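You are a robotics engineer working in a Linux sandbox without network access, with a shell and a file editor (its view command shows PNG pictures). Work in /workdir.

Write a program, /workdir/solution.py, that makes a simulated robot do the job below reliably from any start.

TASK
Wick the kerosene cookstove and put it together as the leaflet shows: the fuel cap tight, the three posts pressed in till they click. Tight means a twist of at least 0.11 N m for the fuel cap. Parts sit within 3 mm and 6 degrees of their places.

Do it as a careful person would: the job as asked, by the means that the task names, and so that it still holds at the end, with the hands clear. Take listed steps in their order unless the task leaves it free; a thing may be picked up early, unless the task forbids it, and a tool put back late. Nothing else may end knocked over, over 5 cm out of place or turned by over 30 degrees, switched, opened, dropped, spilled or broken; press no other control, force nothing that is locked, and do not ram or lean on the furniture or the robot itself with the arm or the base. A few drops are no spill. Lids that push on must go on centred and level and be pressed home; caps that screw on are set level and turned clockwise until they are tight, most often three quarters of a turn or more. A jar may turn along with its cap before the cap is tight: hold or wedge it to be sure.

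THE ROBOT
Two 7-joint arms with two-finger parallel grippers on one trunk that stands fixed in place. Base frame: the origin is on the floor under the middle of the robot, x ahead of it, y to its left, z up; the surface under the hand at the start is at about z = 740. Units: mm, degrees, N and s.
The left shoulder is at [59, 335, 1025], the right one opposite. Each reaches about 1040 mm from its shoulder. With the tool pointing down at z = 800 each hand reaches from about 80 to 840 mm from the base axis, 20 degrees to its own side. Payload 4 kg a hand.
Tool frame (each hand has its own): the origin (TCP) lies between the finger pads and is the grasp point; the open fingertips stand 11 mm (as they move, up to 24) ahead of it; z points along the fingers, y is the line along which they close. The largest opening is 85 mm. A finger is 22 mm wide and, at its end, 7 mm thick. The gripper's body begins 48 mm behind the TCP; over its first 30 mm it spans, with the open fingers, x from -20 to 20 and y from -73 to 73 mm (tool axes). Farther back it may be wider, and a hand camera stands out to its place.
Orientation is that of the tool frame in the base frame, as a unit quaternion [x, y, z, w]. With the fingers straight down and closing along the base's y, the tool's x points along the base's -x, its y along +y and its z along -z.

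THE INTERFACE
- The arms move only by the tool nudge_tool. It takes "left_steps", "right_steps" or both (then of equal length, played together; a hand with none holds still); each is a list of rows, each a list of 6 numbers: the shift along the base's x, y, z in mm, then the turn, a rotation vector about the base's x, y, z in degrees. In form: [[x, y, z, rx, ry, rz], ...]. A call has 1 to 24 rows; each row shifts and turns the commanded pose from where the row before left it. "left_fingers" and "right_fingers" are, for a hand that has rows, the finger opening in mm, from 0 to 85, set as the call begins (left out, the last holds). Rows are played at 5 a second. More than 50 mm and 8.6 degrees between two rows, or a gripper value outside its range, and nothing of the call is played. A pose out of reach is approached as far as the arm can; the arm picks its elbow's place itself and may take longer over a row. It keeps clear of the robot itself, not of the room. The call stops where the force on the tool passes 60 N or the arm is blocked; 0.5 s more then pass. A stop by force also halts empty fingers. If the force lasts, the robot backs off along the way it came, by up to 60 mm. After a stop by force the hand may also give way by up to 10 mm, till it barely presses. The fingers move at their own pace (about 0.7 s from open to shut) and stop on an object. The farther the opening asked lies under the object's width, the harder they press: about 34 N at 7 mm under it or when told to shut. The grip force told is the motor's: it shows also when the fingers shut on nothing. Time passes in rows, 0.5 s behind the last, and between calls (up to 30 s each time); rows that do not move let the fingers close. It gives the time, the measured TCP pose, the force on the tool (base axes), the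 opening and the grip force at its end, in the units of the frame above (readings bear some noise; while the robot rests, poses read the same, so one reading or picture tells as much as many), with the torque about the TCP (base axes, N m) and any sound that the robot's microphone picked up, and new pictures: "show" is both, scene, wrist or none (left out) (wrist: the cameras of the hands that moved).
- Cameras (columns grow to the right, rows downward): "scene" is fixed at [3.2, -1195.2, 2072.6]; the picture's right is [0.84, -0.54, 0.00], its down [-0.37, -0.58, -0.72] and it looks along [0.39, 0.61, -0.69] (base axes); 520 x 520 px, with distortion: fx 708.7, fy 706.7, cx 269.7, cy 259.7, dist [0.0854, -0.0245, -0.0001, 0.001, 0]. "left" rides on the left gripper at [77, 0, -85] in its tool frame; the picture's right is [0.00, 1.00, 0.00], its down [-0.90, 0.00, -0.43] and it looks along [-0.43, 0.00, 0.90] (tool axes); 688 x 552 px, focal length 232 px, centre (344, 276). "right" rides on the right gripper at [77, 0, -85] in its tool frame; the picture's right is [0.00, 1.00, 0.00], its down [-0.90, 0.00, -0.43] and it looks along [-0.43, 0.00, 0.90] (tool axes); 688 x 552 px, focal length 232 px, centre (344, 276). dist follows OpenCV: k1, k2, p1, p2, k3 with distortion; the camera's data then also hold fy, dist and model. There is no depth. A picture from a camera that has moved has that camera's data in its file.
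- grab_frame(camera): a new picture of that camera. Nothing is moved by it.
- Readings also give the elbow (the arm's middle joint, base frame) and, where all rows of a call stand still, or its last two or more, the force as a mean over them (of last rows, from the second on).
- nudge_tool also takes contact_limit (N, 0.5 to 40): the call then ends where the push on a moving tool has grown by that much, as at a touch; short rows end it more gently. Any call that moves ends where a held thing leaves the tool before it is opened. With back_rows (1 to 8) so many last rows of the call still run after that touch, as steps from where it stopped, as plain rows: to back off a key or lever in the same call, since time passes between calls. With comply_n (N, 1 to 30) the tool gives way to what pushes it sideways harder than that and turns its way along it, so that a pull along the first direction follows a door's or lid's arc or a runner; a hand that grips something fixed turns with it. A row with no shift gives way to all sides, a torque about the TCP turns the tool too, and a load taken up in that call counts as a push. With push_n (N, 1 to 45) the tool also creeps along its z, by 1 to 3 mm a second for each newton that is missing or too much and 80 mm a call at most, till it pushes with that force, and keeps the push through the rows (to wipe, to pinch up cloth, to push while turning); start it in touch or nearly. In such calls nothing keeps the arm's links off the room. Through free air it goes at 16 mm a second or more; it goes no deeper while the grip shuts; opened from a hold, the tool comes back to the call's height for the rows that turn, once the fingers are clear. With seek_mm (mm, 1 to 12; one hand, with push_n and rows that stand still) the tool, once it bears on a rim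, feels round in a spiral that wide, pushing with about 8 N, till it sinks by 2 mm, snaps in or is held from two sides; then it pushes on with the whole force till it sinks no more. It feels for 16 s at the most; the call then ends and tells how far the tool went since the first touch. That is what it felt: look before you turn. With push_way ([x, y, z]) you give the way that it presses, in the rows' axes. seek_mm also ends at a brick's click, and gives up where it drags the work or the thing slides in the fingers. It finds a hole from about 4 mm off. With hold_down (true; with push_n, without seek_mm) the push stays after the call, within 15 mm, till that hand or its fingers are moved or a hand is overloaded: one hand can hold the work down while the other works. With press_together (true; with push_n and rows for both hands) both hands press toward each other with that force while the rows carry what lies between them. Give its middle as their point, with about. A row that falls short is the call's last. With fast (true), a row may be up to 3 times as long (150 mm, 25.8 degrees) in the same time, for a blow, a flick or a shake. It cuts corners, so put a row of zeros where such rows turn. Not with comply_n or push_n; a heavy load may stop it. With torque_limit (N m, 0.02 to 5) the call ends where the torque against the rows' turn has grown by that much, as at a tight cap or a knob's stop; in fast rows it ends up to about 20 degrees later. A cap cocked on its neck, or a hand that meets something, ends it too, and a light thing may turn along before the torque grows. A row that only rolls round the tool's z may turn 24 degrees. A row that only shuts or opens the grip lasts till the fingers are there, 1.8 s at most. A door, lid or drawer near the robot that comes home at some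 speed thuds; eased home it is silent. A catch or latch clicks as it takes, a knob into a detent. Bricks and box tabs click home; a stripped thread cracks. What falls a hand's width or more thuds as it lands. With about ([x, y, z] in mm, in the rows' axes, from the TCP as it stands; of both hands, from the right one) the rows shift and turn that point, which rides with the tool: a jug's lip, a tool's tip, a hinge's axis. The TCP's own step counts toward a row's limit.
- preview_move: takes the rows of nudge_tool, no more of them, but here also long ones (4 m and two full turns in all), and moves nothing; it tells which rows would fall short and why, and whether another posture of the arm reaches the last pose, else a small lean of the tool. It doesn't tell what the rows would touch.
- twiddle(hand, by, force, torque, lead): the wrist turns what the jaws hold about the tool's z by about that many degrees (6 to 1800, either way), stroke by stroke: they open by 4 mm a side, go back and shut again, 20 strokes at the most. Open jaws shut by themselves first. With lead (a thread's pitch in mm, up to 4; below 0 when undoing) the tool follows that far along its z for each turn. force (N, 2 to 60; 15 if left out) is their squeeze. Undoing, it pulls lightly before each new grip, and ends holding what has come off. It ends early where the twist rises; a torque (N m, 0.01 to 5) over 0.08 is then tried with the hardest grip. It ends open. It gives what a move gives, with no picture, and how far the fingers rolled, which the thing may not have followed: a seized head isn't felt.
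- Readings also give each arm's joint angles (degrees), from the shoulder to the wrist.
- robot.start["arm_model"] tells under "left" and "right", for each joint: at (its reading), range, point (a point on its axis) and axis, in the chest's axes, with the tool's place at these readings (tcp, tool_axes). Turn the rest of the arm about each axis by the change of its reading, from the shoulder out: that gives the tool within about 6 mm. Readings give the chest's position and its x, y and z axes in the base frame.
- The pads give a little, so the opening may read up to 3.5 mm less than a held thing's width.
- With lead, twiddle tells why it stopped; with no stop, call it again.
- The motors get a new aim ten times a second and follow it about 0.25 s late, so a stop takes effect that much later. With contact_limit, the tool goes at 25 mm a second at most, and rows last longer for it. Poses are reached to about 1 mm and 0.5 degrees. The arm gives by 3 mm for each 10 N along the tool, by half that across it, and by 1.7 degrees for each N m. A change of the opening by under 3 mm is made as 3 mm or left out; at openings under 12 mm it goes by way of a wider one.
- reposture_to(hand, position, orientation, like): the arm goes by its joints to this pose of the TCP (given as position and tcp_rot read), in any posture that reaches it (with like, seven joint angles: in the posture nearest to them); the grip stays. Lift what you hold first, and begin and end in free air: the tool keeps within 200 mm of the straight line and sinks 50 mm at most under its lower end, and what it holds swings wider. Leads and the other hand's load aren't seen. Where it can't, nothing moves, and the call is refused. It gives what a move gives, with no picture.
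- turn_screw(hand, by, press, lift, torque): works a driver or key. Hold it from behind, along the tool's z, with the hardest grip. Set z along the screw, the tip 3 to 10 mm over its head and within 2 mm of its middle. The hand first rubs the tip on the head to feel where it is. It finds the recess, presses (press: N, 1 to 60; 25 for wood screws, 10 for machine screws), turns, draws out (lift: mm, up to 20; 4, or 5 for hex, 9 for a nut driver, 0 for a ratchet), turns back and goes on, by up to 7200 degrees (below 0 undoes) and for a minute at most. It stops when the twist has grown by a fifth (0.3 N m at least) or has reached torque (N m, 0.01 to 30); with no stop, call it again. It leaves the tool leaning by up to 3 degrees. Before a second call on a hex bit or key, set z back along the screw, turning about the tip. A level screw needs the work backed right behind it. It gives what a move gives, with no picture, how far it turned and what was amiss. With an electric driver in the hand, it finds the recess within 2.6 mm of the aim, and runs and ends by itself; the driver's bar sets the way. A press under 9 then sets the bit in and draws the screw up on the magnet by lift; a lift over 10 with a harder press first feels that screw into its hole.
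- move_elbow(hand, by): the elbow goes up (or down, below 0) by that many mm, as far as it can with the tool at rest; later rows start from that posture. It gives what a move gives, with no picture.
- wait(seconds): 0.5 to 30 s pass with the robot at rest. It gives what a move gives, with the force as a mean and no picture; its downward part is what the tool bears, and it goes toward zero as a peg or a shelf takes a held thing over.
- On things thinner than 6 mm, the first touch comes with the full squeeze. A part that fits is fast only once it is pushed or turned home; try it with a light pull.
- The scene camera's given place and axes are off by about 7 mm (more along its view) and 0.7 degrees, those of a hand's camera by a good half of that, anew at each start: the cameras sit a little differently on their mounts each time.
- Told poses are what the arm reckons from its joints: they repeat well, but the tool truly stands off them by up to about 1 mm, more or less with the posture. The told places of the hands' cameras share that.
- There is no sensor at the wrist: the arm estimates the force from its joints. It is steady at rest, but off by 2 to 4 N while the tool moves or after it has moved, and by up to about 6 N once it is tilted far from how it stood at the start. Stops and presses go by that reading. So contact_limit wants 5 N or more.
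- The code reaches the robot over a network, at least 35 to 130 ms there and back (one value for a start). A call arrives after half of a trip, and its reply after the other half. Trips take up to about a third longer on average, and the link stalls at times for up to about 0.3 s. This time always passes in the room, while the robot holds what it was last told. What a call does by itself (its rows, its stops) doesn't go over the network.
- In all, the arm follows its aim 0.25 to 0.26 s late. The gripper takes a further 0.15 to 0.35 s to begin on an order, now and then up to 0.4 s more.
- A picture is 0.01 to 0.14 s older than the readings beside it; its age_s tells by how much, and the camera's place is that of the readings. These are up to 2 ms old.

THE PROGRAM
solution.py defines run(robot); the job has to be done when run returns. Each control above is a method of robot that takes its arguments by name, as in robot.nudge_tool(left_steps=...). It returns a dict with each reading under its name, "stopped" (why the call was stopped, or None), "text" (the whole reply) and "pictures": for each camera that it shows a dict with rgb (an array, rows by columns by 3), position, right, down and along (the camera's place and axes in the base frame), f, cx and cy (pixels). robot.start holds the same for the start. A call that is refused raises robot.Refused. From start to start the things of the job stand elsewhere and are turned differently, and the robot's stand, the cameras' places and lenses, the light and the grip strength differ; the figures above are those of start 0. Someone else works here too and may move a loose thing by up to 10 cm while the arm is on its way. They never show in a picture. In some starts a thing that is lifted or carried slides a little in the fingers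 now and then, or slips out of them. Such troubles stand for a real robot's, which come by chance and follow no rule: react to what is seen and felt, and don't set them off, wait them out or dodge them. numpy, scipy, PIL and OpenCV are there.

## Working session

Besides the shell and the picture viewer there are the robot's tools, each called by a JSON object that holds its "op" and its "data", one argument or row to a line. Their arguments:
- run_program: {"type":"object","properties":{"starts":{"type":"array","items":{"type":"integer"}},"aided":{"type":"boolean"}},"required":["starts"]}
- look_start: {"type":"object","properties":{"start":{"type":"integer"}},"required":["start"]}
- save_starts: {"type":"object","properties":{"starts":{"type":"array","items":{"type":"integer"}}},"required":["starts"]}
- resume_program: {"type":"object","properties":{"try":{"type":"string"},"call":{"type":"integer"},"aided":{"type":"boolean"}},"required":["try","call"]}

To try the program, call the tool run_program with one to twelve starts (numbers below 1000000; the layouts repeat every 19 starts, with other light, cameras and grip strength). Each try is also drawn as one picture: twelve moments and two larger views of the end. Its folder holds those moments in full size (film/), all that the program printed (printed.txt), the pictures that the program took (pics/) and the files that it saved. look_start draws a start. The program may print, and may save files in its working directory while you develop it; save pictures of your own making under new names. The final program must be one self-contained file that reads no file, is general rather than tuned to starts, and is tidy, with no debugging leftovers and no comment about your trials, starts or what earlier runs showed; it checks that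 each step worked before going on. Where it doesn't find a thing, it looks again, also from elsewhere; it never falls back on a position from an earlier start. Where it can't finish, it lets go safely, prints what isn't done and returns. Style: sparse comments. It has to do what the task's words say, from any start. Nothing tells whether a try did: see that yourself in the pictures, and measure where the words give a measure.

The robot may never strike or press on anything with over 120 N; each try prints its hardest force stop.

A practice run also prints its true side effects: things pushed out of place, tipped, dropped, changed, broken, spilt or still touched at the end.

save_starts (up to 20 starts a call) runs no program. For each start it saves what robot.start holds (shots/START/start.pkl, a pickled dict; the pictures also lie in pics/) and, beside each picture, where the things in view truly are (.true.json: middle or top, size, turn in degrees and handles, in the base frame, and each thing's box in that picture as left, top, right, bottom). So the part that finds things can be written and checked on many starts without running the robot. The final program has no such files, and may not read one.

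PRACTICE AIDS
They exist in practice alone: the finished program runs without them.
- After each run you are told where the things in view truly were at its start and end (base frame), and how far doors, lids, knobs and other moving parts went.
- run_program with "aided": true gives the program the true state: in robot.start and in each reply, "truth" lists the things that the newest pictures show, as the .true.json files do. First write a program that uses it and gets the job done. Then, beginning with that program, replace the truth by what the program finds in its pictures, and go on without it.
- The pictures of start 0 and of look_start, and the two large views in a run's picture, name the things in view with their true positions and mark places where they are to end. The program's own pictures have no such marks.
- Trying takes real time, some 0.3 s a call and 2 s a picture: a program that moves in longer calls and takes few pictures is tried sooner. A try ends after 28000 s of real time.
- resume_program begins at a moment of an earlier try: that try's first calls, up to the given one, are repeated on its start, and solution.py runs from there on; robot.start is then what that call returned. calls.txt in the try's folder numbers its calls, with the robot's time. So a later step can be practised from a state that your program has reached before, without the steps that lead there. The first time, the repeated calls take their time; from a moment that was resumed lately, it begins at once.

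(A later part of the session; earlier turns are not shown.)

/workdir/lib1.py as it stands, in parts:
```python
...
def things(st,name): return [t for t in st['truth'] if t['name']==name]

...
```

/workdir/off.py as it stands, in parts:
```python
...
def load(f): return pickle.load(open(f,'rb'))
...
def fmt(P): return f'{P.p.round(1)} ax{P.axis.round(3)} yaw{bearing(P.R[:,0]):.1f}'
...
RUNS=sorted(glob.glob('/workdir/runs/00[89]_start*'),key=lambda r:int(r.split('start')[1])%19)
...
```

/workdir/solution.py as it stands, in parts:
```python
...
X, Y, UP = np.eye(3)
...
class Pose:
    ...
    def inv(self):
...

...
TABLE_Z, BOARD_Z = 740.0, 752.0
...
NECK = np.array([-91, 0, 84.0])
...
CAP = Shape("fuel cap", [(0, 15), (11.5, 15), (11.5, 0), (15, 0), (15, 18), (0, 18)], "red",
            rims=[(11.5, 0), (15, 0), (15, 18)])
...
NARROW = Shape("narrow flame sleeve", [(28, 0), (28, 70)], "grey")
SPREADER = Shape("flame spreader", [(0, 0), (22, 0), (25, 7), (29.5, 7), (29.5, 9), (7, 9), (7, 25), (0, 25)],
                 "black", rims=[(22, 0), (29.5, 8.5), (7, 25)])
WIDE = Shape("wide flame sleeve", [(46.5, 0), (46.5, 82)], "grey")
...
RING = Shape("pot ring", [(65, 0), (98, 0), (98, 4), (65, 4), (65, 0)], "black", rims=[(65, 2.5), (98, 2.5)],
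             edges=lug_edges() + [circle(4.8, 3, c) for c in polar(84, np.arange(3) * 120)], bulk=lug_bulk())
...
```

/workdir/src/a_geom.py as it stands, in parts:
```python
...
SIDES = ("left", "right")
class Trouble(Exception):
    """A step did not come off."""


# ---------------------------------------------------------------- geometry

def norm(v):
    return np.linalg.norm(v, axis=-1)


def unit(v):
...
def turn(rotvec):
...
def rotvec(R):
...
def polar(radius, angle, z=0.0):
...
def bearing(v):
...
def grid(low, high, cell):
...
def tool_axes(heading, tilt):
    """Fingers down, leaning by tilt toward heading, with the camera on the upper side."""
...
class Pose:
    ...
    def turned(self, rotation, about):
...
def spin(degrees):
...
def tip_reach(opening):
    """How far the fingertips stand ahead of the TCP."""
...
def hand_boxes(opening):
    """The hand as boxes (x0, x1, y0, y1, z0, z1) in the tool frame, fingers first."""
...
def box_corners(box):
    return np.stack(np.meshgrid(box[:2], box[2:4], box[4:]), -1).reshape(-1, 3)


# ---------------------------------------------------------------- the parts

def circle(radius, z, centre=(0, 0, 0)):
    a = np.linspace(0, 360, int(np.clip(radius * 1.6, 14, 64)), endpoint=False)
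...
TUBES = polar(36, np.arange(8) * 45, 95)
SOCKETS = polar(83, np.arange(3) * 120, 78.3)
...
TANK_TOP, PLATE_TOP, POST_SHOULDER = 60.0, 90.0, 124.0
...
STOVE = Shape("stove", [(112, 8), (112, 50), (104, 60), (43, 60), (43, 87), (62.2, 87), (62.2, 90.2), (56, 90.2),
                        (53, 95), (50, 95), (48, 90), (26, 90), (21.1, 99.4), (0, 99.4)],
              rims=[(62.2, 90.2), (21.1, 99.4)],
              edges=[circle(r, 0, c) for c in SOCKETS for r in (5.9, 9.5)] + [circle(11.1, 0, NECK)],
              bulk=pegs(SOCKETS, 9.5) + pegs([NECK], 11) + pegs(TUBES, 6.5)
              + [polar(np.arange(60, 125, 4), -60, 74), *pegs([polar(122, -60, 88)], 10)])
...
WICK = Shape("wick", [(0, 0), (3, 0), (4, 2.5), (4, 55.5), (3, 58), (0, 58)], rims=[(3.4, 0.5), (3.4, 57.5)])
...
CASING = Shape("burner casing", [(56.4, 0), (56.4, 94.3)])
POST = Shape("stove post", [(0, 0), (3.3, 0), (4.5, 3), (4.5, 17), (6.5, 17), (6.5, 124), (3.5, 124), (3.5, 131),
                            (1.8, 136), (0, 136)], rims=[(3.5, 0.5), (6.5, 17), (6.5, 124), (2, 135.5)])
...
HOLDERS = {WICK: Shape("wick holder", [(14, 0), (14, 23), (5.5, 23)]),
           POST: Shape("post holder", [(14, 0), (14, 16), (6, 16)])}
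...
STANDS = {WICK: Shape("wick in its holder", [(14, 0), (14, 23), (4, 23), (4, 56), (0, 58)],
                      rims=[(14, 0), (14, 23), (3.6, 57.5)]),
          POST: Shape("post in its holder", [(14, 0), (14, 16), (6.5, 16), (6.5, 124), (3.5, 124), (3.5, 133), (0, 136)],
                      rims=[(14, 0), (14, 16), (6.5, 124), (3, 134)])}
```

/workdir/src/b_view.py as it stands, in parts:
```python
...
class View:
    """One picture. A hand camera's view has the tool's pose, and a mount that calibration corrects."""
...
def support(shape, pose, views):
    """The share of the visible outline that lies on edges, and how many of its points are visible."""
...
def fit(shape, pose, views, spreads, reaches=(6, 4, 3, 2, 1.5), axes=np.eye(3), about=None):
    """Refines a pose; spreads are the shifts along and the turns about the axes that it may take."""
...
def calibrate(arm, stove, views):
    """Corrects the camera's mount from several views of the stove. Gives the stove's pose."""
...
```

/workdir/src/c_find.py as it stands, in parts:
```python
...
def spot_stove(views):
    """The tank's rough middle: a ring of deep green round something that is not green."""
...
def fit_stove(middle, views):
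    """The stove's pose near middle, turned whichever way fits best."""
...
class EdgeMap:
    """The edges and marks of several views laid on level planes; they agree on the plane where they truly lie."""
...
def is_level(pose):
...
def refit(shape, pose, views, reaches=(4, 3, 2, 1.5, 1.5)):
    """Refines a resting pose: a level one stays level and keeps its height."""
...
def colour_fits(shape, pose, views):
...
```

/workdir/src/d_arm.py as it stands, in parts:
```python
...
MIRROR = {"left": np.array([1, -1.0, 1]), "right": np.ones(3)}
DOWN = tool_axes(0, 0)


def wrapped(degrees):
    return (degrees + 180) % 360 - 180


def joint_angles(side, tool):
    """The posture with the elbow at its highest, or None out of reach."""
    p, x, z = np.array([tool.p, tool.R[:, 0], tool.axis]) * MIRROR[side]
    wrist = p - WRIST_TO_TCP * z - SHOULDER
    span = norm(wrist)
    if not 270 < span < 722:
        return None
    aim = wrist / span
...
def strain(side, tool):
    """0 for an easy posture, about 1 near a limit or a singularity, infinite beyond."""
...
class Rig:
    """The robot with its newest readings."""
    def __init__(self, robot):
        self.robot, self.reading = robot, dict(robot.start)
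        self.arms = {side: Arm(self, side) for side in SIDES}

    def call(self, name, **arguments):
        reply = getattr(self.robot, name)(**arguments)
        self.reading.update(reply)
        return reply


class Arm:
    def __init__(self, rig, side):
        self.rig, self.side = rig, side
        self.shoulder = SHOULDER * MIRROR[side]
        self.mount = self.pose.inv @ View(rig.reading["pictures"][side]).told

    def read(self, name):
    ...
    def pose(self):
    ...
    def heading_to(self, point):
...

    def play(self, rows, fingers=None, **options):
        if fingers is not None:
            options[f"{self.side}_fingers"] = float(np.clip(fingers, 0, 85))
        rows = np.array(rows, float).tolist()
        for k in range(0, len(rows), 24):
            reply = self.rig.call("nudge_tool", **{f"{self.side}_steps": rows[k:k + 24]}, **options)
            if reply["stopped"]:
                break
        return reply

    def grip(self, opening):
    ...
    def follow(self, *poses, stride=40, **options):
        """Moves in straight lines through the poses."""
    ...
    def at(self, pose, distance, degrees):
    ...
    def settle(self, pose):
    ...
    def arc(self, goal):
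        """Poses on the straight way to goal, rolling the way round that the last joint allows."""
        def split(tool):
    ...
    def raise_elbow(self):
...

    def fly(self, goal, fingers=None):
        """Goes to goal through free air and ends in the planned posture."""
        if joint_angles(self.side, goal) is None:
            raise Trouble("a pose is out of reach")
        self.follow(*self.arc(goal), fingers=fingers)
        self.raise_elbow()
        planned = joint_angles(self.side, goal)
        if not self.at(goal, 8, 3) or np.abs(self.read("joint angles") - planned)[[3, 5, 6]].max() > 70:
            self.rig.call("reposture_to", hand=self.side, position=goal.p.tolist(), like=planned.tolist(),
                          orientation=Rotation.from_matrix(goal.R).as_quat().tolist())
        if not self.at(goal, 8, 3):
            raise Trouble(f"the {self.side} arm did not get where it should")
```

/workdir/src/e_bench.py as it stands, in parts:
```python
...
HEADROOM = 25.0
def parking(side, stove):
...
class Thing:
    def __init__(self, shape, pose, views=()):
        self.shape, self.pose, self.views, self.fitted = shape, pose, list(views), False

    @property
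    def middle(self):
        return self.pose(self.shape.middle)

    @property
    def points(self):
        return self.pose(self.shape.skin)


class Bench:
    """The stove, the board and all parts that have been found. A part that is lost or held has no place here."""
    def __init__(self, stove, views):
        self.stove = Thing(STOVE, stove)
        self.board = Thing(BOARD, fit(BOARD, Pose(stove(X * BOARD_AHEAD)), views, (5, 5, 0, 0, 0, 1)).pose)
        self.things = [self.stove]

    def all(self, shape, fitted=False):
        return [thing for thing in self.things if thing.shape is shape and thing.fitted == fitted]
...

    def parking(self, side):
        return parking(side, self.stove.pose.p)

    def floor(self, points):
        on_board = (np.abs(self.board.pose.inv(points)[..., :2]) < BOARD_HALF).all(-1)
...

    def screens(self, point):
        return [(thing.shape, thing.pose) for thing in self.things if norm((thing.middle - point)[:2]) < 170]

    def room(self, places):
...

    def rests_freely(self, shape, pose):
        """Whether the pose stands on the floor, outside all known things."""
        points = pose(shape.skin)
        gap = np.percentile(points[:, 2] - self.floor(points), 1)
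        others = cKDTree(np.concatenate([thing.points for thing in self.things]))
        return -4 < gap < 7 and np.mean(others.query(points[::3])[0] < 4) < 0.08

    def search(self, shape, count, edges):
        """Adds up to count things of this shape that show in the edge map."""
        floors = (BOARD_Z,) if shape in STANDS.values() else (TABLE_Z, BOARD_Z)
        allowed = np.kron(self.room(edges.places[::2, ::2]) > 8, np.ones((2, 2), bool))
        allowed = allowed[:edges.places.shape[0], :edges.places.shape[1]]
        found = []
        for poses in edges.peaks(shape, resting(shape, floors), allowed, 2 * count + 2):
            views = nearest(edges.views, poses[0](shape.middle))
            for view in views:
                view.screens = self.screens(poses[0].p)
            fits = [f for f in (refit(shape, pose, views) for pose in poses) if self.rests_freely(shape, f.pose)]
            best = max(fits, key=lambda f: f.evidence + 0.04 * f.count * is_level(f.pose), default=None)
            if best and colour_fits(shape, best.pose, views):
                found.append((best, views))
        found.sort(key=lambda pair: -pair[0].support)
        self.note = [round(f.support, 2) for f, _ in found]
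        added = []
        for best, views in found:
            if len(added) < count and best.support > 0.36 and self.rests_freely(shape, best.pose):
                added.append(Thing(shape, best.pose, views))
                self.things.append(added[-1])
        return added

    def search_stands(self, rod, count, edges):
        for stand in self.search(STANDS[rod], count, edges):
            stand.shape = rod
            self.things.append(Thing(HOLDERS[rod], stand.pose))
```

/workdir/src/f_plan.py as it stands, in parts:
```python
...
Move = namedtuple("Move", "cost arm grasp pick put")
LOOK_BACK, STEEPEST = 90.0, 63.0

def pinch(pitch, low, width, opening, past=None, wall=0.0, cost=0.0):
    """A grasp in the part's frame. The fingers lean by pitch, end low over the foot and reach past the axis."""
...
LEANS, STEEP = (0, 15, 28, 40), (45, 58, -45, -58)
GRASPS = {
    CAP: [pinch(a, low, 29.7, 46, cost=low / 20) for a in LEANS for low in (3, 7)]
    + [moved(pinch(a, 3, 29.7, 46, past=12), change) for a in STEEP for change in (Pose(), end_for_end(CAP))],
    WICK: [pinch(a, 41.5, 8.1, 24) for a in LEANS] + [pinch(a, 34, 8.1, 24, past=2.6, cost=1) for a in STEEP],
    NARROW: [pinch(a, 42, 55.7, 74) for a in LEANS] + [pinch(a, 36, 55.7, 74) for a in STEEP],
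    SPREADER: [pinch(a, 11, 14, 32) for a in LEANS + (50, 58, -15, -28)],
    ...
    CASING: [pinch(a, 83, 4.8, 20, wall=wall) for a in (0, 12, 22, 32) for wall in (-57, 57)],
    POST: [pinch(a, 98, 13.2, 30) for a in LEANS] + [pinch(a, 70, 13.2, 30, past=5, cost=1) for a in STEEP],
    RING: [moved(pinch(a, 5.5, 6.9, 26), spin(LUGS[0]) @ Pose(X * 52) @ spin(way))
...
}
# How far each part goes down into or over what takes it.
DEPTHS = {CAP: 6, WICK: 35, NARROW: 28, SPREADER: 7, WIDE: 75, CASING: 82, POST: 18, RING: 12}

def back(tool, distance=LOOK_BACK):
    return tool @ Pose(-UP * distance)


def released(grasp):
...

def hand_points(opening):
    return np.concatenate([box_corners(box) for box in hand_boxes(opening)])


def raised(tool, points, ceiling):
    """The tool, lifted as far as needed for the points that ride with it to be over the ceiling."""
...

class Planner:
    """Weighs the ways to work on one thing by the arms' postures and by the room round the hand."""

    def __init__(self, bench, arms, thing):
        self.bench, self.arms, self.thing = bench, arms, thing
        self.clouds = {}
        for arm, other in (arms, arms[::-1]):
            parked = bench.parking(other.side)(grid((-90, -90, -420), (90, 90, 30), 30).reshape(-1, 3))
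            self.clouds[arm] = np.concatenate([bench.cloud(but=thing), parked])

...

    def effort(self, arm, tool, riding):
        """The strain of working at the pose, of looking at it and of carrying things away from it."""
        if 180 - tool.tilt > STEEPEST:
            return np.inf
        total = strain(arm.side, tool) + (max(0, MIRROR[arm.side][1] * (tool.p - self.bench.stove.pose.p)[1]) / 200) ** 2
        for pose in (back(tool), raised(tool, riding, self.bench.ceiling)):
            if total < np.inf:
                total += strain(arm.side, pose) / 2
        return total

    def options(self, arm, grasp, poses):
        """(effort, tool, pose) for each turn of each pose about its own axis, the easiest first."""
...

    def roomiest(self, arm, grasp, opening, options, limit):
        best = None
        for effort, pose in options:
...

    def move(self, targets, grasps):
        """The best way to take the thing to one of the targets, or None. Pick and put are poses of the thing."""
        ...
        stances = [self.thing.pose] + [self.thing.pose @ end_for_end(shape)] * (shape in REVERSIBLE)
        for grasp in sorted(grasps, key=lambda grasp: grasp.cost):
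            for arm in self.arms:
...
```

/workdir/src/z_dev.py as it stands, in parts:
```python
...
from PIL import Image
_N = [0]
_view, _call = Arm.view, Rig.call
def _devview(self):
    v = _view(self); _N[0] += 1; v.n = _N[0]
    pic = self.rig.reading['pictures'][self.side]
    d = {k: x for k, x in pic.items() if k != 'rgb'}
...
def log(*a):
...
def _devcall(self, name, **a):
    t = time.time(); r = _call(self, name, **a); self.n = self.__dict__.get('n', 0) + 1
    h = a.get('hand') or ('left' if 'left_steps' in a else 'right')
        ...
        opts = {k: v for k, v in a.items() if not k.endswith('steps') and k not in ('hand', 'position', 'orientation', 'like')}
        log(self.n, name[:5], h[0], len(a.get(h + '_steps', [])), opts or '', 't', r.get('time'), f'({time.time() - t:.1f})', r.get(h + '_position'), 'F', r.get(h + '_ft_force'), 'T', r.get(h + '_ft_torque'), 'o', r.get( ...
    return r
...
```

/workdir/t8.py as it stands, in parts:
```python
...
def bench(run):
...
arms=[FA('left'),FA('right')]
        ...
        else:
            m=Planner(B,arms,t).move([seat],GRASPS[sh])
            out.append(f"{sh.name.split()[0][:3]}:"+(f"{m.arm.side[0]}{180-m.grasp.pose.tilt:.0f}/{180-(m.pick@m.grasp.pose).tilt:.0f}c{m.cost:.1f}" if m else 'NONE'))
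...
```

```bash
cd /workdir && cat > t9.py <<'E'
from t8 import *
SE={CAP:NECK-UP*6,NARROW:UP*90,SPREADER:UP*153,WIDE:UP*90}
for lay,sh in ((12,NARROW),(17,NARROW),(15,SPREADER),(18,CAP),(18,NARROW),(18,WIDE)):
    run=[r for r in RUNS if int(r.split('start')[1])%19==lay][0]; B,S=bench(run); t=B.all(sh)[0]
    print(lay,sh.name,S.p,fmt(t.pose),[(x.shape.name[:8],(x.pose.p-t.pose.p)[:2].round().tolist()) for x in B.things if x is not t and norm((x.pose.p-t.pose.p)[:2])<150])
    P=Planner(B,arms,t)
    for a in arms:
        o=[]
        for g in GRASPS[sh]:
            pk=P.options(a,g,[t.pose]); pt=P.options(a,g,[S@Pose(SE[sh])])
            o.append(f"{180-g.pose.tilt:.0f}:{len(pk)}/{P.roomiest(a,g,g.opening,pk,99)[0]:.1f},{len(pt)}/{P.roomiest(a,g,released(g),pt,99)[0]:.1f}")
        print('  ',a.side[0],' '.join(o[::2] if sh is WIDE else o).replace('inf','-'))
E
python t9.py
```

```text
12 narrow flame sleeve [725.  40. 752.] [ 673.2 -135.7  752. ] ax[0. 0. 1.] yaw0.0 [('stove po', [-58.0, 16.0]), ('stove po', [-58.0, -44.0]), ('stove po', [-58.0, -104.0]), ('post hol', [-58.0, 16.0]), ('post hol', [-58.0, -44.0]), ('post hol', [-58.0, -104.0])]
   l 0:0/-,0/- 15:0/-,6/0.5 28:6/-,8/0.0 40:6/-,8/0.1 45:6/-,8/0.2 58:6/-,8/0.6 45:6/-,8/0.1 58:6/-,8/0.0
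   r 0:21/1.2,0/- 15:14/-,0/- 28:11/-,7/0.1 40:10/-,8/0.1 45:9/-,6/0.1 58:6/-,7/0.6 45:9/-,6/0.1 58:8/-,7/0.1
17 narrow flame sleeve [725. -10. 752.] [ 673.2 -255.3  752. ] ax[0. 0. 1.] yaw0.0 [('flame sp', [-112.0, -83.0]), ('fuel cap', [-98.0, 37.0]), ('stove po', [-58.0, 86.0]), ('stove po', [-58.0, 26.0]), ('stove po', [-58.0, -34.0]), ('post hol', [-58.0, 86.0]), ('post hol', [-58.0, 26.0]), ('post hol', [-58.0, -34.0])]
   l 0:0/-,0/- 15:0/-,3/1.0 28:0/-,8/0.0 40:4/-,8/0.0 45:3/-,7/0.1 58:5/-,7/0.5 45:3/-,7/0.1 58:5/-,7/0.1
   r 0:20/0.4,0/- 15:16/-,4/0.7 28:12/-,8/0.0 40:12/-,7/0.0 45:10/-,7/0.1 58:6/-,8/0.5 45:10/-,7/0.1 58:8/-,8/0.0
15 flame spreader [725.  40. 752.] [ 893.3 -308.3  750.5] ax[0.467 0.011 0.884] yaw-3.4 []
   l 0:0/-,0/- 15:0/-,6/0.6 28:0/-,8/0.0 40:0/-,8/0.0 50:0/-,8/0.3 58:0/-,8/0.5 15:0/-,4/2.4 28:0/-,6/0.8
   r 0:0/-,0/- 15:0/-,0/- 28:0/-,7/0.0 40:0/-,9/0.0 50:0/-,6/0.2 58:1/0.9,8/0.5 15:0/-,0/- 28:0/-,5/1.4
18 fuel cap [725.  90. 752.] [ 877.4 -206.4  752. ] ax[0. 0. 1.] yaw0.0 [('burner c', [-50.0, 102.0]), ('wide fla', [13.0, -103.0])]
   l 0:0/-,20/0.1 0:0/-,20/0.2 15:0/-,16/0.0 15:0/-,16/0.0 28:0/-,12/0.1 28:0/-,12/0.1 40:0/-,10/0.4 40:0/-,10/0.4 45:0/-,10/0.6 135:0/-,0/- 58:0/-,8/1.0 122:0/-,0/- 45:0/-,10/0.0 135:0/-,0/- 58:0/-,8/0.0 122:0/-,0/-
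   r 0:0/-,0/- 0:0/-,0/- 15:0/-,8/0.1 15:0/-,8/0.1 28:4/-,10/0.0 28:3/-,10/0.0 40:4/-,8/0.2 40:4/-,8/0.2 45:4/-,8/0.3 135:0/-,0/- 58:6/-,8/0.7 122:0/-,0/- 45:4/-,8/0.0 135:0/-,0/- 58:6/-,8/0.1 122:0/-,0/-
18 narrow flame sleeve [725.  90. 752.] [ 683.  -104.6  752. ] ax[0. 0. 1.] yaw0.0 [('burner c', [144.0, 0.0]), ('flame sp', [12.0, -90.0]), ('stove po', [-68.0, 34.0]), ('stove po', [-67.0, -26.0]), ('stove po', [-68.0, -85.0]), ('post hol', [-68.0, 34.0]), ('post hol', [-67.0, -26.0]), ('post hol', [-68.0, -85.0])]
   l 0:0/-,0/- 15:0/-,8/0.2 28:7/-,10/0.0 40:6/-,8/0.1 45:7/-,8/0.2 58:6/-,8/0.6 45:7/-,8/0.0 58:6/-,8/0.0
   r 0:21/0.8,0/- 15:12/-,0/- 28:10/-,5/0.2 40:10/-,7/0.1 45:10/-,6/0.1 58:6/-,7/0.4 45:10/-,6/0.3 58:8/-,7/0.1
18 wide flame sleeve [725.  90. 752.] [ 889.9 -309.3  749.3] ax[ 0.12  -0.116  0.986] yaw0.5 [('fuel cap', [-13.0, 103.0])]
   l 0:0/-,0/- 0:0/-,0/- 0:0/-,0/- 14:0/-,7/0.2 14:0/-,7/0.3 14:0/-,7/0.3 26:0/-,9/0.0 26:0/-,9/0.0 26:0/-,9/0.0 36:0/-,9/0.0 36:0/-,9/0.0 36:0/-,9/0.0
   r 0:0/-,0/- 0:0/-,0/- 0:0/-,0/- 14:0/-,0/- 14:0/-,0/- 14:0/-,0/- 26:0/-,5/0.3 26:0/-,5/0.3 26:0/-,5/0.4 36:0/-,7/0.0 36:0/-,7/0.0 36:0/-,7/0.0
```

```bash
cd /workdir && python - <<'E'
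s=open('/workdir/src/e_bench.py').read()
s=s.replace('''    @property
    def ceiling(self):
        """The height over which a hand may travel."""
        return max(thing.points[:, 2].max() for thing in self.things) + HEADROOM
''','''    def ceiling(self, place=np.zeros(3), radius=np.inf, but=None):
        """The height over which a hand may travel, everywhere or just round one place."""
        points = np.concatenate([thing.points for thing in self.things if thing is not but])
        return points[norm(points[:, :2] - place[:2]) < radius, 2].max(initial=BOARD_Z) + HEADROOM
''')
open('/workdir/src/e_bench.py','w').write(s)

s=open('/workdir/src/f_plan.py').read()
a=s.index('    def effort(self'); b=s.index('    def roomiest')
s=s[:a]+'''    def effort(self, arm, tool, riding, ceiling):
        """The strain of working at the pose, of looking at it and of lifting things away from it."""
        if 180 - tool.tilt > STEEPEST:
            return np.inf
        across = MIRROR[arm.side][1] * (tool.p - self.bench.stove.pose.p)[1]
        total = strain(arm.side, tool) + (max(0, across) / 200) ** 2
        for pose in (back(tool), raised(tool, riding, ceiling)):
            if total < np.inf:
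                total += strain(arm.side, pose) / 2
        return total

    def options(self, arm, grasp, poses):
        """(effort, pose) for each turn of each pose about its own axis, the easiest first."""
        shape, rated = self.thing.shape, []
        riding = np.concatenate([hand_points(grasp.width), grasp.pose.inv(shape.skin[::7])])
        for pose in poses:
            ceiling = self.bench.ceiling(pose.p, shape.radius + ELBOW_ROOM, self.thing)
            turns = range(0, 360, 120) if shape is RING else bearing(pose.R[2]) + np.arange(0, 360, 15)
            rated += [(self.effort(arm, p @ grasp.pose, riding, ceiling), p) for p in (pose @ spin(a) for a in turns)]
        return sorted((option for option in rated if option[0] < np.inf), key=lambda option: option[0])

'''+s[b:]
s=s.replace("LOOK_BACK, STEEPEST = 90.0, 63.0","LOOK_BACK, ELBOW_ROOM, STEEPEST = 90.0, 40.0, 63.0")
s=s.replace("NARROW: [pinch(a, 42, 55.7, 74) for a in LEANS] +","NARROW: [pinch(a, low, 55.7, 74, cost=low / 25) for a in LEANS for low in (42, 54)]\n    +")
s=s.replace("[pinch(a, 36, 55.7, 74) for a in STEEP]","[pinch(a, 36, 55.7, 74, cost=2) for a in STEEP]")
s=s.replace("POST: [pinch(a, 98, 13.2, 30) for a in LEANS] +","POST: [pinch(a, 98 + a / 6, 13.2, 30) for a in LEANS]\n    +")
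open('/workdir/src/f_plan.py','w').write(s)
E
(python t8.py 0 > o0.txt 2>&1 &) ; python t8.py 1 > o1.txt 2>&1; sleep 15; cat o0.txt o1.txt
```

```text
0 2 fue:r0/0c0.2 wic:l28/28c0.8 wic:l15/15c0.4 nar:l15/34c3.0 fla:r15/15c0.6 wid:r14/14c1.4 bur:r22/22c1.0 sto:r28/28c1.2 sto:r15/15c0.8 sto:r15/15c0.1 pot:l34/34c0.9
2 1 fue:NONE wic:l28/28c0.7 wic:l15/15c0.6 nar:r28/28c2.3 fla:r28/28c0.7 wid:r26/26c1.9 bur:r32/32c1.4 sto:r40/40c2.5 sto:r28/28c1.3 sto:r15/15c0.3 pot:l12/12c1.1
4 2 fue:r0/0c0.1 wic:l15/15c0.4 wic:l15/15c0.5 nar:r15/15c2.0 fla:l15/10c0.8 wid:r26/16c1.8 bur:r22/22c1.0 sto:r28/28c1.2 sto:r15/15c0.7 sto:r15/15c0.2 pot:l12/12c0.2
7 2 fue:l0/32c1.1 wic:l15/15c0.3 wic:l15/15c0.3 nar:r15/15c1.8 fla:r28/28c0.9 wid:r14/14c1.4 bur:r22/22c1.0 sto:r28/28c1.2 sto:r15/15c0.7 sto:r15/15c0.2 pot:l12/12c0.1
12 2 fue:r15/21c0.4 wic:l28/28c0.7 wic:l15/15c0.4 nar:NONE fla:r28/28c1.0 wid:r26/26c1.8 bur:r32/32c1.4 sto:r40/40c2.5 sto:r28/28c1.4 sto:r15/15c0.5 pot:l12/12c0.5
14 1 fue:r15/15c0.3 wic:l28/28c0.9 wic:l15/15c0.7 nar:r15/15c1.8 fla:r15/15c0.2 wid:r26/25c1.9 bur:r22/22c1.0 sto:r28/28c1.1 sto:r15/15c0.4 sto:r15/15c0.1 pot:l34/34c1.0
17 2 fue:r45/45c1.8 wic:l28/28c0.9 wic:l15/15c0.6 nar:r15/15c3.7 fla:r28/30c1.7 wid:r26/15c1.7 bur:r32/32c1.4 sto:r40/40c2.5 sto:r28/28c1.2 sto:r15/15c0.3 pot:l12/12c1.1
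1 2 fue:l0/34c2.7 wic:l15/15c0.4 wic:l15/15c0.2 nar:r15/15c2.2 fla:r15/15c0.6 wid:r26/26c1.6 bur:r22/22c1.2 sto:l28/28c1.6 sto:r28/28c1.3 sto:r15/15c0.2 pot:l12/12c0.2
3 2 fue:NONE wic:l28/28c0.9 wic:l15/15c0.3 nar:r0/0c1.8 fla:r15/15c0.6 wid:r14/14c1.4 bur:r22/22c1.0 sto:r15/15c0.7 sto:r15/15c0.3 sto:r0/0c0.0 pot:l12/12c0.9
5 1 fue:r15/15c0.3 wic:l15/15c0.2 wic:l15/15c0.3 nar:l45/46c4.2 fla:r28/1c0.5 wid:r26/26c1.7 bur:r32/32c1.4 sto:l28/28c1.5 sto:l15/15c1.3 sto:r15/15c0.3 pot:l12/12c0.1
8 2 fue:r15/15c0.6 wic:l15/15c0.3 wic:l15/15c0.2 nar:r28/19c2.7 fla:r28/28c1.2 wid:r26/26c1.7 bur:r32/32c1.4 sto:l28/28c1.5 sto:r28/28c1.5 sto:r15/15c0.3 pot:l12/12c0.2
13 2 fue:r0/0c0.2 wic:l28/28c0.9 wic:l15/15c0.4 nar:l40/48c3.0 fla:r0/0c0.3 wid:r14/14c1.3 bur:r22/22c1.0 sto:r15/15c0.7 sto:r15/15c0.3 sto:r0/0c0.0 pot:l12/12c0.8
15 1 fue:r15/15c0.5 wic:l28/28c0.7 wic:l15/15c0.4 nar:r28/28c2.6 fla:r58/30c2.8 wid:r26/31c1.8 bur:r32/32c1.4 sto:r40/40c2.5 sto:r28/28c1.4 sto:r15/15c0.5 pot:l12/12c0.5
18 2 fue:NONE wic:l28/28c0.6 wic:l15/15c0.3 nar:NONE fla:r28/28c1.0 wid:r36/28c2.5 bur:r32/32c1.4 sto:l40/40c2.4 sto:l28/28c1.5 sto:r28/28c0.6 pot:l12/12c0.2
```

```bash
cd /workdir && python - <<'E'
s=open('/workdir/src/f_plan.py').read()
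a=s.index('def hand_points('); b=s.index('class Planner')
s=s[:a]+s[b:]
s=s.replace("riding = np.concatenate([hand_points(grasp.width), grasp.pose.inv(shape.skin[::7])])","riding = riding_points(grasp.width, Load(shape, grasp.pose.inv, grasp))")
a=s.index('# How far each part goes'); b=s.index('def back(')
s=s[:a].rstrip('\n')+'\n\n\n'+s[b:]
open('/workdir/src/f_plan.py','w').write(s)

s=open('/workdir/src/a_geom.py').read()
s=s.replace('''    return np.stack(np.meshgrid(box[:2], box[2:4], box[4:]), -1).reshape(-1, 3)
''','''    return np.stack(np.meshgrid(box[:2], box[2:4], box[4:]), -1).reshape(-1, 3)


def hand_points(opening):
    return np.concatenate([box_corners(box) for box in hand_boxes(opening)])
''')
open('/workdir/src/a_geom.py','w').write(s)

s=open('/workdir/src/d_arm.py').read()
s=s.replace('''DOWN = tool_axes(0, 0)
''','''DOWN = tool_axes(0, 0)

# What a hand holds, with its pose in the tool frame.
Load = namedtuple("Load", "shape pose grasp")


def riding_points(opening, load):
    return np.concatenate([hand_points(opening)] + ([load.pose(load.shape.skin[::5])] if load else []))


def raised(tool, points, ceiling):
    """The tool, lifted as far as needed for the points that ride with it to be over the ceiling."""
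    return tool + UP * max(0, ceiling - tool(points)[:, 2].min())
''')
s=s.replace('''        self.robot, self.reading = robot, dict(robot.start)
''','''        self.robot, self.reading, self.sounds = robot, dict(robot.start), ""
''')
s=s.replace('''        self.reading.update(reply)
''','''        self.reading.update(reply)
        self.sounds += str(reply.get("heard", ""))
''')
s=s.replace('''        self.rig, self.side = rig, side
''','''        self.rig, self.side, self.load = rig, side, None
''')
s=s.replace('''            if reply["stopped"]:
                break
        return reply
''','''            if self.load and self.opening < self.load.grasp.width / 2:
                name, self.load = self.load.shape.name, None
                raise Trouble(f"the {name} slipped out of the hand")
            if reply["stopped"]:
                return False
        return True
''')
s=s.replace('''    def play(self, rows, fingers=None, **options):
''','''    def play(self, rows, fingers=None, **options):
        """Tells whether the rows ran to their end."""
''')
a=s.index('    def fly(self')
s=s[:a]+'''    def aloft(self, tool, ceiling):
        """The pose, lifted over the ceiling and leaning outward as far as it takes to be in reach there."""
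        hinge, riding = unit(np.cross(tool.p - self.shoulder, UP)), riding_points(self.opening, self.load)
        for lean in range(0, 61, 4):
            pose = raised(tool.turned(hinge * lean, tool.p), riding, ceiling)
            q = joint_angles(self.side, pose)
            if q is not None and q[3] > 27:
                return pose
        raise Trouble("a pose is out of reach")

    def fly(self, goal, ceiling, fingers=None):
        """Goes to the pose over goal without sinking under the ceiling, and ends in the planned posture."""
        goal = self.aloft(goal, ceiling)
        self.follow(*(self.aloft(pose, ceiling) for pose in self.arc(goal)), fingers=fingers)
        self.raise_elbow()
        planned = joint_angles(self.side, goal)
        if not self.at(goal, 8, 3):
            self.follow(goal)
        if not self.at(goal, 8, 3) or np.abs(self.read("joint angles") - planned)[[3, 5, 6]].max() > 70:
            self.rig.call("reposture_to", hand=self.side, position=goal.p.tolist(), like=planned.tolist(),
                          orientation=Rotation.from_matrix(goal.R).as_quat().tolist())
        if not self.at(goal, 8, 3):
            raise Trouble(f"the {self.side} arm did not get where it should")
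'''
open('/workdir/src/d_arm.py','w').write(s)

s=open('/workdir/src/e_bench.py').read()
s=s.replace('''    def __init__(self, shape, pose, views=()):
        self.shape, self.pose, self.views, self.fitted = shape, pose, list(views), False
''','''    def __init__(self, shape, pose, views=(), fitted=False):
        self.shape, self.pose, self.views, self.fitted = shape, pose, list(views), fitted
''')
s=s.replace("        self.note = [round(f.support, 2) for f, _ in found]\n","        dev('search', shape.name, [round(f.support, 2) for f, _ in found])\n")
open('/workdir/src/e_bench.py','w').write(s)
E
cat > src/g_job.py <<'E'


# ---------------------------------------------------------------- the job

# A seat's place on the stove, how deep its part goes in, and how far short of that it may come to bear.
Seat = namedtuple("Seat", "shape place depth slack")
STEPS = ([Seat(CAP, NECK - UP * 5, 6, 3.5)]
         + [Seat(WICK, (*TUBES[k, :2], TANK_TOP), 35, 12) for k in (0, 7, 1, 6, 2, 5, 3, 4)]
         + [Seat(NARROW, UP * PLATE_TOP, 28, 3.2), Seat(SPREADER, UP * (PLATE_TOP + 63), 8, 3.5),
            Seat(WIDE, UP * PLATE_TOP, 75, 3.2), Seat(CASING, UP * PLATE_TOP, 82, 3.2)]
         + [Seat(POST, (*socket[:2], TANK_TOP), 18, 9) for socket in SOCKETS]
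         + [Seat(RING, UP * (TANK_TOP + POST_SHOULDER), 12, 5)])
HOPS = [np.zeros(3), *polar(2, [0, 180, 60, 240, 120, 300]), *polar(4, [0, 180, 45, 225, 90, 270, 135, 315])]
TOUCH = 7.0


class Job:
    def __init__(self, robot):
        self.rig = Rig(robot)
        self.arms = tuple(self.rig.arms.values())
        self.bench, self.stoves, self.last_seen = None, {}, {}

    # -------- getting about

    def travel(self, arm, goal, fingers=None):
        """Goes straight up, over everything, and straight down to goal."""
        if goal is not self.bench.parking(arm.side):
            self.park(*(other for other in self.arms if other is not arm))
        riding, ceiling = riding_points(arm.opening, arm.load), self.bench.ceiling()

        def clear(tool):
            if not arm.load:
                return tool
            return raised(tool, riding, self.bench.ceiling(tool(arm.load.pose.p), arm.load.shape.radius + ELBOW_ROOM))

        start = clear(arm.pose)
        if not arm.at(arm.aloft(start, ceiling), 3, 2):
            arm.follow(start, arm.aloft(start, ceiling))
        arm.fly(clear(goal), ceiling, fingers)
        if not arm.at(goal, 1, 0.5):
            arm.follow(clear(goal), goal)

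    def park(self, *arms):
        for arm in arms:
            if not arm.at(self.bench.parking(arm.side), 15, 8):
                self.travel(arm, self.bench.parking(arm.side))

    # -------- looking

    def survey(self):
        """Finds the stove, calibrates both hand cameras on it and finds the parts."""
        pictures = self.rig.reading["pictures"]
        middle, _ = spot_stove([View(pictures["scene"])] + [View(pictures[arm.side], arm) for arm in self.arms])
        for arm in self.arms:
            arm.raise_elbow()
        self.arms[1].fly(parking("right", middle), 0)
        stove, views = None, []
        for arm in self.arms:
            close = []
            for distance, roll in ((230, 0), (230, 80), (115, 80), (115, -80), (115, 0)):
                burner = Pose(middle + UP * PLATE_TOP, tool_axes(arm.heading_to(middle), 25))
                arm.fly(back(burner, distance) @ spin(roll), 0)
                close.append(arm.view())
                if stove is None:
                    found = fit_stove(spot_stove(close)[0], close)
                    if found.support < 0.25:
                        raise Trouble("the stove is not to be seen")
                    middle = np.r_[found.pose.p[:2], BOARD_Z]
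                    stove = Pose(middle, found.pose.R)
            self.stoves[arm] = stove = calibrate(arm, stove, close)
            dev('cal', arm.side, fmt(stove), np.round([support(STOVE, stove, [v])[0] for v in close], 2))
            arm.follow(arm.pose + UP * 100)
            views += close[:1] + self.sweep(arm, self.survey_spots(arm))
            arm.fly(parking(arm.side, middle), 0)
        self.bench = Bench(stove, views)
        edges = EdgeMap(views, middle[:2] + (-330, -600), middle[:2] + (300, 560))
        for shape in (CASING, RING, WIDE, NARROW, SPREADER, CAP):
            self.bench.search(shape, 1, edges)
        self.bench.search_stands(WICK, len(TUBES), edges)
        self.bench.search_stands(POST, len(SOCKETS), edges)

    def survey_spots(self, arm):
        spots = np.array([(-30, -200, 0), (-30, -400, 0), (-200, -400, 0), (-200, -200, 0)])
        return self.stoves[arm].p + spots * MIRROR[arm.side]

    def sweep(self, arm, spots, height=1050):
        views = []
        for x, y, _ in spots:
            arm.fly(Pose((x, y, height), tool_axes(0, np.interp(x, (450, 650), (12, 22)))), 0, 85)
            views.append(arm.view())
        return views

    def look_for(self, shape):
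        """Searches round where the part was last seen, then everywhere."""
        stove = self.bench.stove.pose.p
        near = self.last_seen.get(shape, stove)
        rounds = [near + (-30, 0, 0) + polar(75, [45, 135, 225, 315])]
        rounds += [self.survey_spots(arm) for arm in self.arms]
        rounds += [stove + polar(150, [80, 180, 280]) + (-100, 0, 0)]
        for spots in rounds:
            spots = np.clip(spots, (400, stove[1] - 520, 0), (stove[0] + 110, stove[1] + 420, 0))
            middle = spots.mean(0)
            arm = self.arms[int(middle[1] < stove[1])]
            self.travel(arm, Pose((*spots[0, :2], 1020), tool_axes(0, 22)), 85)
            edges = EdgeMap(self.sweep(arm, spots, 1020), middle[:2] - 260, middle[:2] + 260)
            if shape in HOLDERS:
                self.bench.search_stands(shape, 1, edges)
            if self.bench.all(shape) or self.bench.search(shape, 1, edges):
                return
        raise Lost(f"the {shape.name} is not to be found")

    def look_again(self, thing, view):
        """Refines the thing's pose from close by; forgets a thing that is not where it was."""
        upright = is_level(thing.pose)
        shape = STANDS[thing.shape] if upright and thing.shape in STANDS else thing.shape
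        view.screens = [screen for screen in self.bench.screens(thing.middle, but=thing)]
        found = refit(shape, thing.pose, [view] + ([] if upright else thing.views))
        share = support(shape, found.pose, [view])[0]
        dev('again', shape.name, f'{share:.2f}', (found.pose.p - thing.pose.p).round(1), versus(thing.shape, found.pose))
        if share < 0.3 or not colour_fits(shape, found.pose, [view]):
            self.bench.things.remove(thing)
            raise Trouble(f"the {thing.shape.name} is not where it was")
        thing.pose = found.pose

    def check_load(self, arm, view):
        """Measures how the part lies in the fingers."""
        shape, pose, grasp = arm.load
        tool, pads = arm.pose, arm.pose(UP * (tip_reach(arm.opening) - 6))
        pose = tool @ pose
        spreads = (0.6, 0.3, 1, 1.5 if shape in (WIDE, CASING, RING) else 0, 1.5, 0)
        view.screens = self.bench.screens(pose.p)
        found = fit(shape, pose, [view], spreads, (4, 3, 2, 1.5), tool.R, pads)
        d = (tool.inv @ found.pose).p - arm.load.pose.p
        dev('load', shape.name, f'{found.support:.2f}/{found.count}', d.round(1), (tool.R.T @ rotvec(found.pose.R @ pose.R.T)).round(1), 'nominal', versus(shape, pose), 'fit', versus(shape, found.pose))
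        arm.load = arm.load._replace(pose=tool.inv @ found.pose)

    # -------- handling

    def pick(self, thing, move):
        arm, grasp = move.arm, move.grasp
        hold = thing.pose.inv @ move.pick @ grasp.pose
        self.last_seen[thing.shape] = thing.middle
        self.travel(arm, back(thing.pose @ hold), grasp.opening)
        self.look_again(thing, arm.view())
        tool = thing.pose @ hold
        arm.follow(back(tool), back(tool, 45))
        arm.settle(back(tool, 45))
        if arm.follow(tool, stride=4, contact_limit=TOUCH) or arm.at(tool, 2.5, 2):
            arm.settle(tool)
            arm.grip(0)
        self.bench.things.remove(thing)
        if abs(arm.opening - grasp.width) > 3:
            self.withdraw(arm, grasp.opening)
            raise Trouble(f"the fingers missed the {thing.shape.name}")
        arm.load = Load(thing.shape, grasp.pose.inv, grasp)

    def withdraw(self, arm, opening):
        arm.load = None
        arm.grip(opening)
        tool = arm.pose
        arm.follow(back(tool, 30), stride=10)
        arm.follow(back(tool))

    def lower(self, arm, pose, seat):
        """Brings the held part down to pose; where it bears on a rim, it hops round till it goes in."""
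        tool, height = pose @ arm.load.pose.inv, seat.depth + 4
        ahead = spin(bearing(np.cross(tool.R[:, 1], UP)))
        for hop in HOPS:
            goal = tool + ahead(hop)
            if arm.follow(goal + UP * height, stride=3, contact_limit=TOUCH):
                arm.settle(goal + UP * height)
                if height < 40 or arm.follow(goal + UP * 12, stride=3.5, contact_limit=TOUCH):
                    arm.follow(goal - UP * 3, stride=2, contact_limit=TOUCH)
            height = arm.pose.p[2] - tool.p[2]
            dev('lower', seat.shape.name, hop.round(1), (arm.pose.p - tool.p).round(1))
            if height < seat.slack:
                return
            height += 4
            arm.follow(arm.pose + UP * 5)
        raise Trouble(f"the {seat.shape.name} does not go in")

    def press_post(self, arm):
        """Pushes the held post down till it clicks."""
        for _ in range(10):
            if "snap" in self.rig.sounds or arm.read("ft_force")[2] > 48:
                break
            arm.play([(0, 0, -1, 0, 0, 0)] * 2)
        if "snap" not in self.rig.sounds:
            raise Trouble("the post does not click")
        arm.follow(arm.pose + UP * 1)

    def install(self, thing, move, seat):
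        arm, shape = move.arm, thing.shape
        self.pick(thing, move)
        relative = self.bench.stove.pose.inv @ move.put
        self.travel(arm, (self.stoves[arm] @ relative + UP * (seat.depth + 18)) @ move.grasp.pose)
        view = arm.view()
        self.check_load(arm, view)
        view.screens.append((shape, arm.pose @ arm.load.pose))
        found = fit(STOVE, self.stoves[arm], [view], (1, 1, 0, 0, 0, 0), (3, 2, 1.5))
        dev('stove', f'{found.support:.2f}/{found.count}', self.stoves[arm].p.round(1), (found.pose.p - self.stoves[arm].p).round(1))
        pose = self.stoves[arm] @ relative
        self.rig.sounds = ""
        self.lower(arm, pose, seat)
        if shape is POST:
            self.press_post(arm)
        self.withdraw(arm, released(move.grasp))
        view = arm.view()
        view.screens = self.bench.screens(pose.p)
        found = fit(shape, pose, [view], (2, 2, 0, 0, 0, 0), (3, 2, 1.5))
        dev('seated', f'{found.support:.2f}/{found.count}', (found.pose.p - pose.p).round(1), versus(shape, pose))
        self.bench.things.append(Thing(shape, pose, fitted=True))

    def set_aside(self, thing):
        """Stands the thing on a free spot; one that can't be stood up at once is laid down first."""
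        spots = self.bench.free_spots(thing)
        upright = [Pose(spot) for spot in spots]
        lying = [Pose(spot + UP * thing.shape.radius) @ spin(a) @ Pose(R=turn(Y * 90)) @ Pose(-thing.shape.middle)
                 for spot in spots[:1] for a in range(0, 360, 30)]
        planner = Planner(self.bench, self.arms, thing)
        move = planner.move(upright) or thing.pose.tilt > 110 and planner.move(lying)
        if move:
            self.pick(thing, move)
            self.put_down(move.arm, move.put)
        return bool(move)

    def put_down(self, arm, pose):
        shape, _, grasp = arm.load
        self.travel(arm, pose @ grasp.pose + UP * 30)
        self.check_load(arm, arm.view())
        arm.follow(pose @ arm.load.pose.inv + UP * 10, stride=4, contact_limit=TOUCH)
        arm.follow(arm.pose - UP * 16, stride=2, contact_limit=TOUCH)
        self.bench.things.append(Thing(shape, pose))
        self.withdraw(arm, grasp.opening)

    def make_way(self, thing):
        """Sets aside a neighbour that keeps the hands from the thing."""
        loose = [other for other in self.bench.things if other.shape in GRASPS and other.shape not in HOLDERS
                 and not other.fitted and other is not thing]
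        for other in sorted(loose, key=lambda other: norm(other.middle - thing.middle))[:3]:
            self.bench.things.remove(other)
            helps = Planner(self.bench, self.arms, thing).move([Pose(spot) for spot in self.bench.free_spots(thing)])
            self.bench.things.append(other)
            if helps and self.set_aside(other):
                return
        raise Trouble(f"the {thing.shape.name} is out of reach")

    def do(self, seat):
        """Gets one part into its seat."""
        target = self.bench.stove.pose @ Pose(seat.place)
        for _ in range(8):
            try:
                if not self.bench.all(seat.shape):
                    self.look_for(seat.shape)
                thing = min(self.bench.all(seat.shape), key=lambda thing: thing.pose.p[0] + norm(thing.pose.p - target.p))
                move = Planner(self.bench, self.arms, thing).move([target])
                dev('plan', seat.shape.name, move and (move.arm.side, round(move.cost, 1), round(180 - move.grasp.pose.tilt)))
                if move:
                    return self.install(thing, move, seat)
                if not self.set_aside(thing):
                    self.make_way(thing)
            except Lost:
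                raise
            except Trouble as trouble:
                print(f"{trouble}; trying again")
                self.let_go()
        raise Trouble(f"the {seat.shape.name} is not in its place")

    def let_go(self):
        """Sets down whatever a hand still holds."""
        for arm in self.arms:
            if arm.load:
                thing = Thing(arm.load.shape, arm.pose @ arm.load.pose)
                put = Planner(self.bench, self.arms, thing).putting(arm, [Pose(s) for s in self.bench.free_spots(thing)])
                self.put_down(arm, put)
E
cat > src/h_run.py <<'E'


def run(robot):
    job = Job(robot)
    job.survey()
    for seat in STEPS:
        job.do(seat)
    job.park(*job.arms)
E
python - <<'E'
s=open('/workdir/src/a_geom.py').read()
s=s.replace('''    """A step did not come off."""
''','''    """A step did not come off."""


class Lost(Trouble):
    """A part is nowhere to be seen."""
''')
open('/workdir/src/a_geom.py','w').write(s)
s=open('/workdir/src/e_bench.py').read()
s=s.replace('''    def screens(self, point):
        return [(thing.shape, thing.pose) for thing in self.things if norm((thing.middle - point)[:2]) < 170]
''','''    def screens(self, point, but=None):
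        return [(thing.shape, thing.pose) for thing in self.things
                if thing is not but and norm((thing.middle - point)[:2]) < 170]
''')
s=s.replace('''    def parking(self, side):
        return parking(side, self.stove.pose.p)

''','')
s=s.replace('''        self.things = [self.stove]
''','''        self.things = [self.stove]
        self.parking = {side: parking(side, stove.p) for side in SIDES}
''')
s=s.replace('''    def rests_freely(''','''    def free_spots(self, thing):
        """A few level places with room for the thing and a hand, handy to both the thing and the robot."""
        spots = self.board.pose(grid((-280, -460, 0), (100, 420, 0), 20).reshape(-1, 3))
        spots[:, 2] = self.floor(spots)
        rim = spots[:, None] + polar(thing.shape.radius + 15, np.arange(0, 360, 45))
        room = self.room(spots) - thing.shape.radius
        usable = (self.floor(rim) == spots[:, 2:]).all(1) & (room > 35) & (spots[:, 0] > 430)
        cost = norm(spots - thing.middle) / 3 + np.abs(spots[:, 0] - 540) / 2 - np.minimum(room, 110)
        chosen = []
        for spot in spots[usable][np.argsort(cost[usable])]:
            if len(chosen) < 3 and all(norm(spot - other) > 90 for other in chosen):
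                chosen.append(spot)
        return chosen

    def rests_freely(''')
s=s.replace('''            self.things.append(Thing(HOLDERS[rod], stand.pose))''','''            self.things.append(Thing(HOLDERS[rod], stand.pose))''')
open('/workdir/src/e_bench.py','w').write(s)
s=open('/workdir/src/f_plan.py').read()
s=s.replace("bench.parking(other.side)(","bench.parking[other.side](")
s=s.replace("def move(self, targets, grasps):","def move(self, targets):").replace("sorted(grasps, key","sorted(GRASPS[shape], key")
s=s.replace('''    def move(self, targets):''','''    def putting(self, arm, targets):
        """The best of the targets for what the arm holds, or None."""
        grasp = arm.load.grasp
        return self.roomiest(arm, grasp, grasp.opening, self.options(arm, grasp, targets), np.inf)[1]

    def move(self, targets):''')
open('/workdir/src/f_plan.py','w').write(s)
s=open('/workdir/src/g_job.py').read()
s=s.replace("self.bench.parking(arm.side)","self.bench.parking[arm.side]")
open('/workdir/src/g_job.py','w').write(s)
s=open('/workdir/src/z_dev.py').read()
s=s.replace("    t = time.time(); r = _call","    _RIG[:] = [self]; t = time.time(); r = _call").replace("_N = [0]","_N = [0]; _RIG = []")
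s+='''def dev(*a): log('##', *a)
NAMES = {WICK: 'cotton wick'}
def versus(shape, pose):
    """estimate minus truth"""
    c = pose(shape.middle); L = [t for t in _RIG[0].reading.get('truth') or [] if t['name'] == NAMES.get(shape, shape.name)]
    if not L: return '-'
    t = min(L, key=lambda t: norm(c - t['centre']))
    return f"err{(c - t['centre']).round(1)} tilt {pose.tilt:.1f}/{t['tilt']}"
'''
open('/workdir/src/z_dev.py','w').write(s)
s=open('/workdir/off.py').read()
s+='''
NOTE=[]
def dev(*a): NOTE[:]=a
def versus(*a): return ''
'''
open('/workdir/off.py','w').write(s)
E
sed -i 's/move(\[seat\],GRASPS\[sh\])/move([seat])/' t8.py; ./build.sh dev
```

```text
1317 solution.py
```

{"op": "run_program", "data": {
  "starts": [9],
  "aided": true
}}

```text
start 9: the program crashed; ended at 104 s after 60 calls; force stops 0; side effects: ks cap is still touched; picture: runs/010_start9/film.png
truly, at the start (base frame, mm): cotton wick middle [545.0, 155.0, 781.0], turned -90.0 degrees; cotton wick middle [545.0, 203.0, 781.0], turned -90.0 degrees; cotton wick middle [545.0, 251.0, 781.0], turned -90.0 degrees; cotton wick middle [545.0, 299.0, 781.0], turned -90.0 degrees; cotton wick middle [497.0, 155.0, 781.0], turned -90.0 degrees; cotton wick middle [497.0, 203.0, 781.0], turned -90.0 degrees; cotton wick middle [497.0, 251.0, 781.0], turned -90.0 degrees; cotton wick middle [497.0, 299.0, 781.0], turned -90.0 degrees; narrow flame sleeve middle [615.0, -190.0, 787.0], turned -90.0 degrees; flame spreader middle [610.0, -280.0, 764.0], turned -90.0 degrees; wide flame sleeve middle [779.0, -381.0, 791.0], turned 106.0 degrees; burner casing middle [728.0, -205.0, 799.0], turned -90.0 degrees; pot ring middle [685.0, 250.0, 764.0], turned -90.0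 degrees; fuel cap middle [531.0, -357.0, 761.0], turned -55.0 degrees; stove post middle [515.0, -170.0, 820.0], turned -90.0 degrees; stove post middle [515.0, -230.0, 820.0], turned -90.0 degrees
truly, at the end (base frame, mm): cotton wick middle [545.0, 155.0, 781.0], turned -90.0 degrees; cotton wick middle [545.0, 203.0, 781.0], turned -90.0 degrees; cotton wick middle [545.0, 251.0, 781.0], turned -90.0 degrees; cotton wick middle [545.0, 299.0, 781.0], turned -90.0 degrees; cotton wick middle [497.0, 155.0, 781.0], turned -90.0 degrees; cotton wick middle [497.0, 203.0, 781.0], turned -90.0 degrees; cotton wick middle [497.0, 251.0, 781.0], turned -90.0 degrees; cotton wick middle [497.0, 299.0, 781.0], turned -90.0 degrees; narrow flame sleeve middle [615.0, -190.0, 787.0], turned -90.0 degrees; flame spreader middle [610.0, -280.0, 764.0], turned -90.0 degrees; wide flame sleeve middle [779.0, -381.0, 791.0], turned 106.0 degrees; burner casing middle [728.0, -205.0, 799.0], turned -90.0 degrees; pot ring middle [685.0, 250.0, 764.0], turned -90.0 degrees; fuel cap middle [536.0, -11.0, 851.0], turned -99.0 degrees; stove post middle [515.0, -170.0, 820.0], turned -90.0 degrees; stove post middle [515.0, -230.0, 820.0], turned -90.0 degrees
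Traceback (most recent call last):
  File "solution.py", line 1282, in run
    job.do(seat)
    ~~~~~~^^^^^^
  File "solution.py", line 1259, in do
    return self.install(thing, move, seat)
           ~~~~~~~~~~~~^^^^^^^^^^^^^^^^^^^
  File "solution.py", line 1204, in install
    self.lower(arm, pose, seat)
    ~~~~~~~~~~^^^^^^^^^^^^^^^^^
  File "solution.py", line 1173, in lower
    arm.follow(goal - UP * 3, stride=2, contact_limit=TOUCH)
               ~~~~~^~~~~~~~
TypeError: unsupported operand type(s) for -: 'Pose' and 'float'
```

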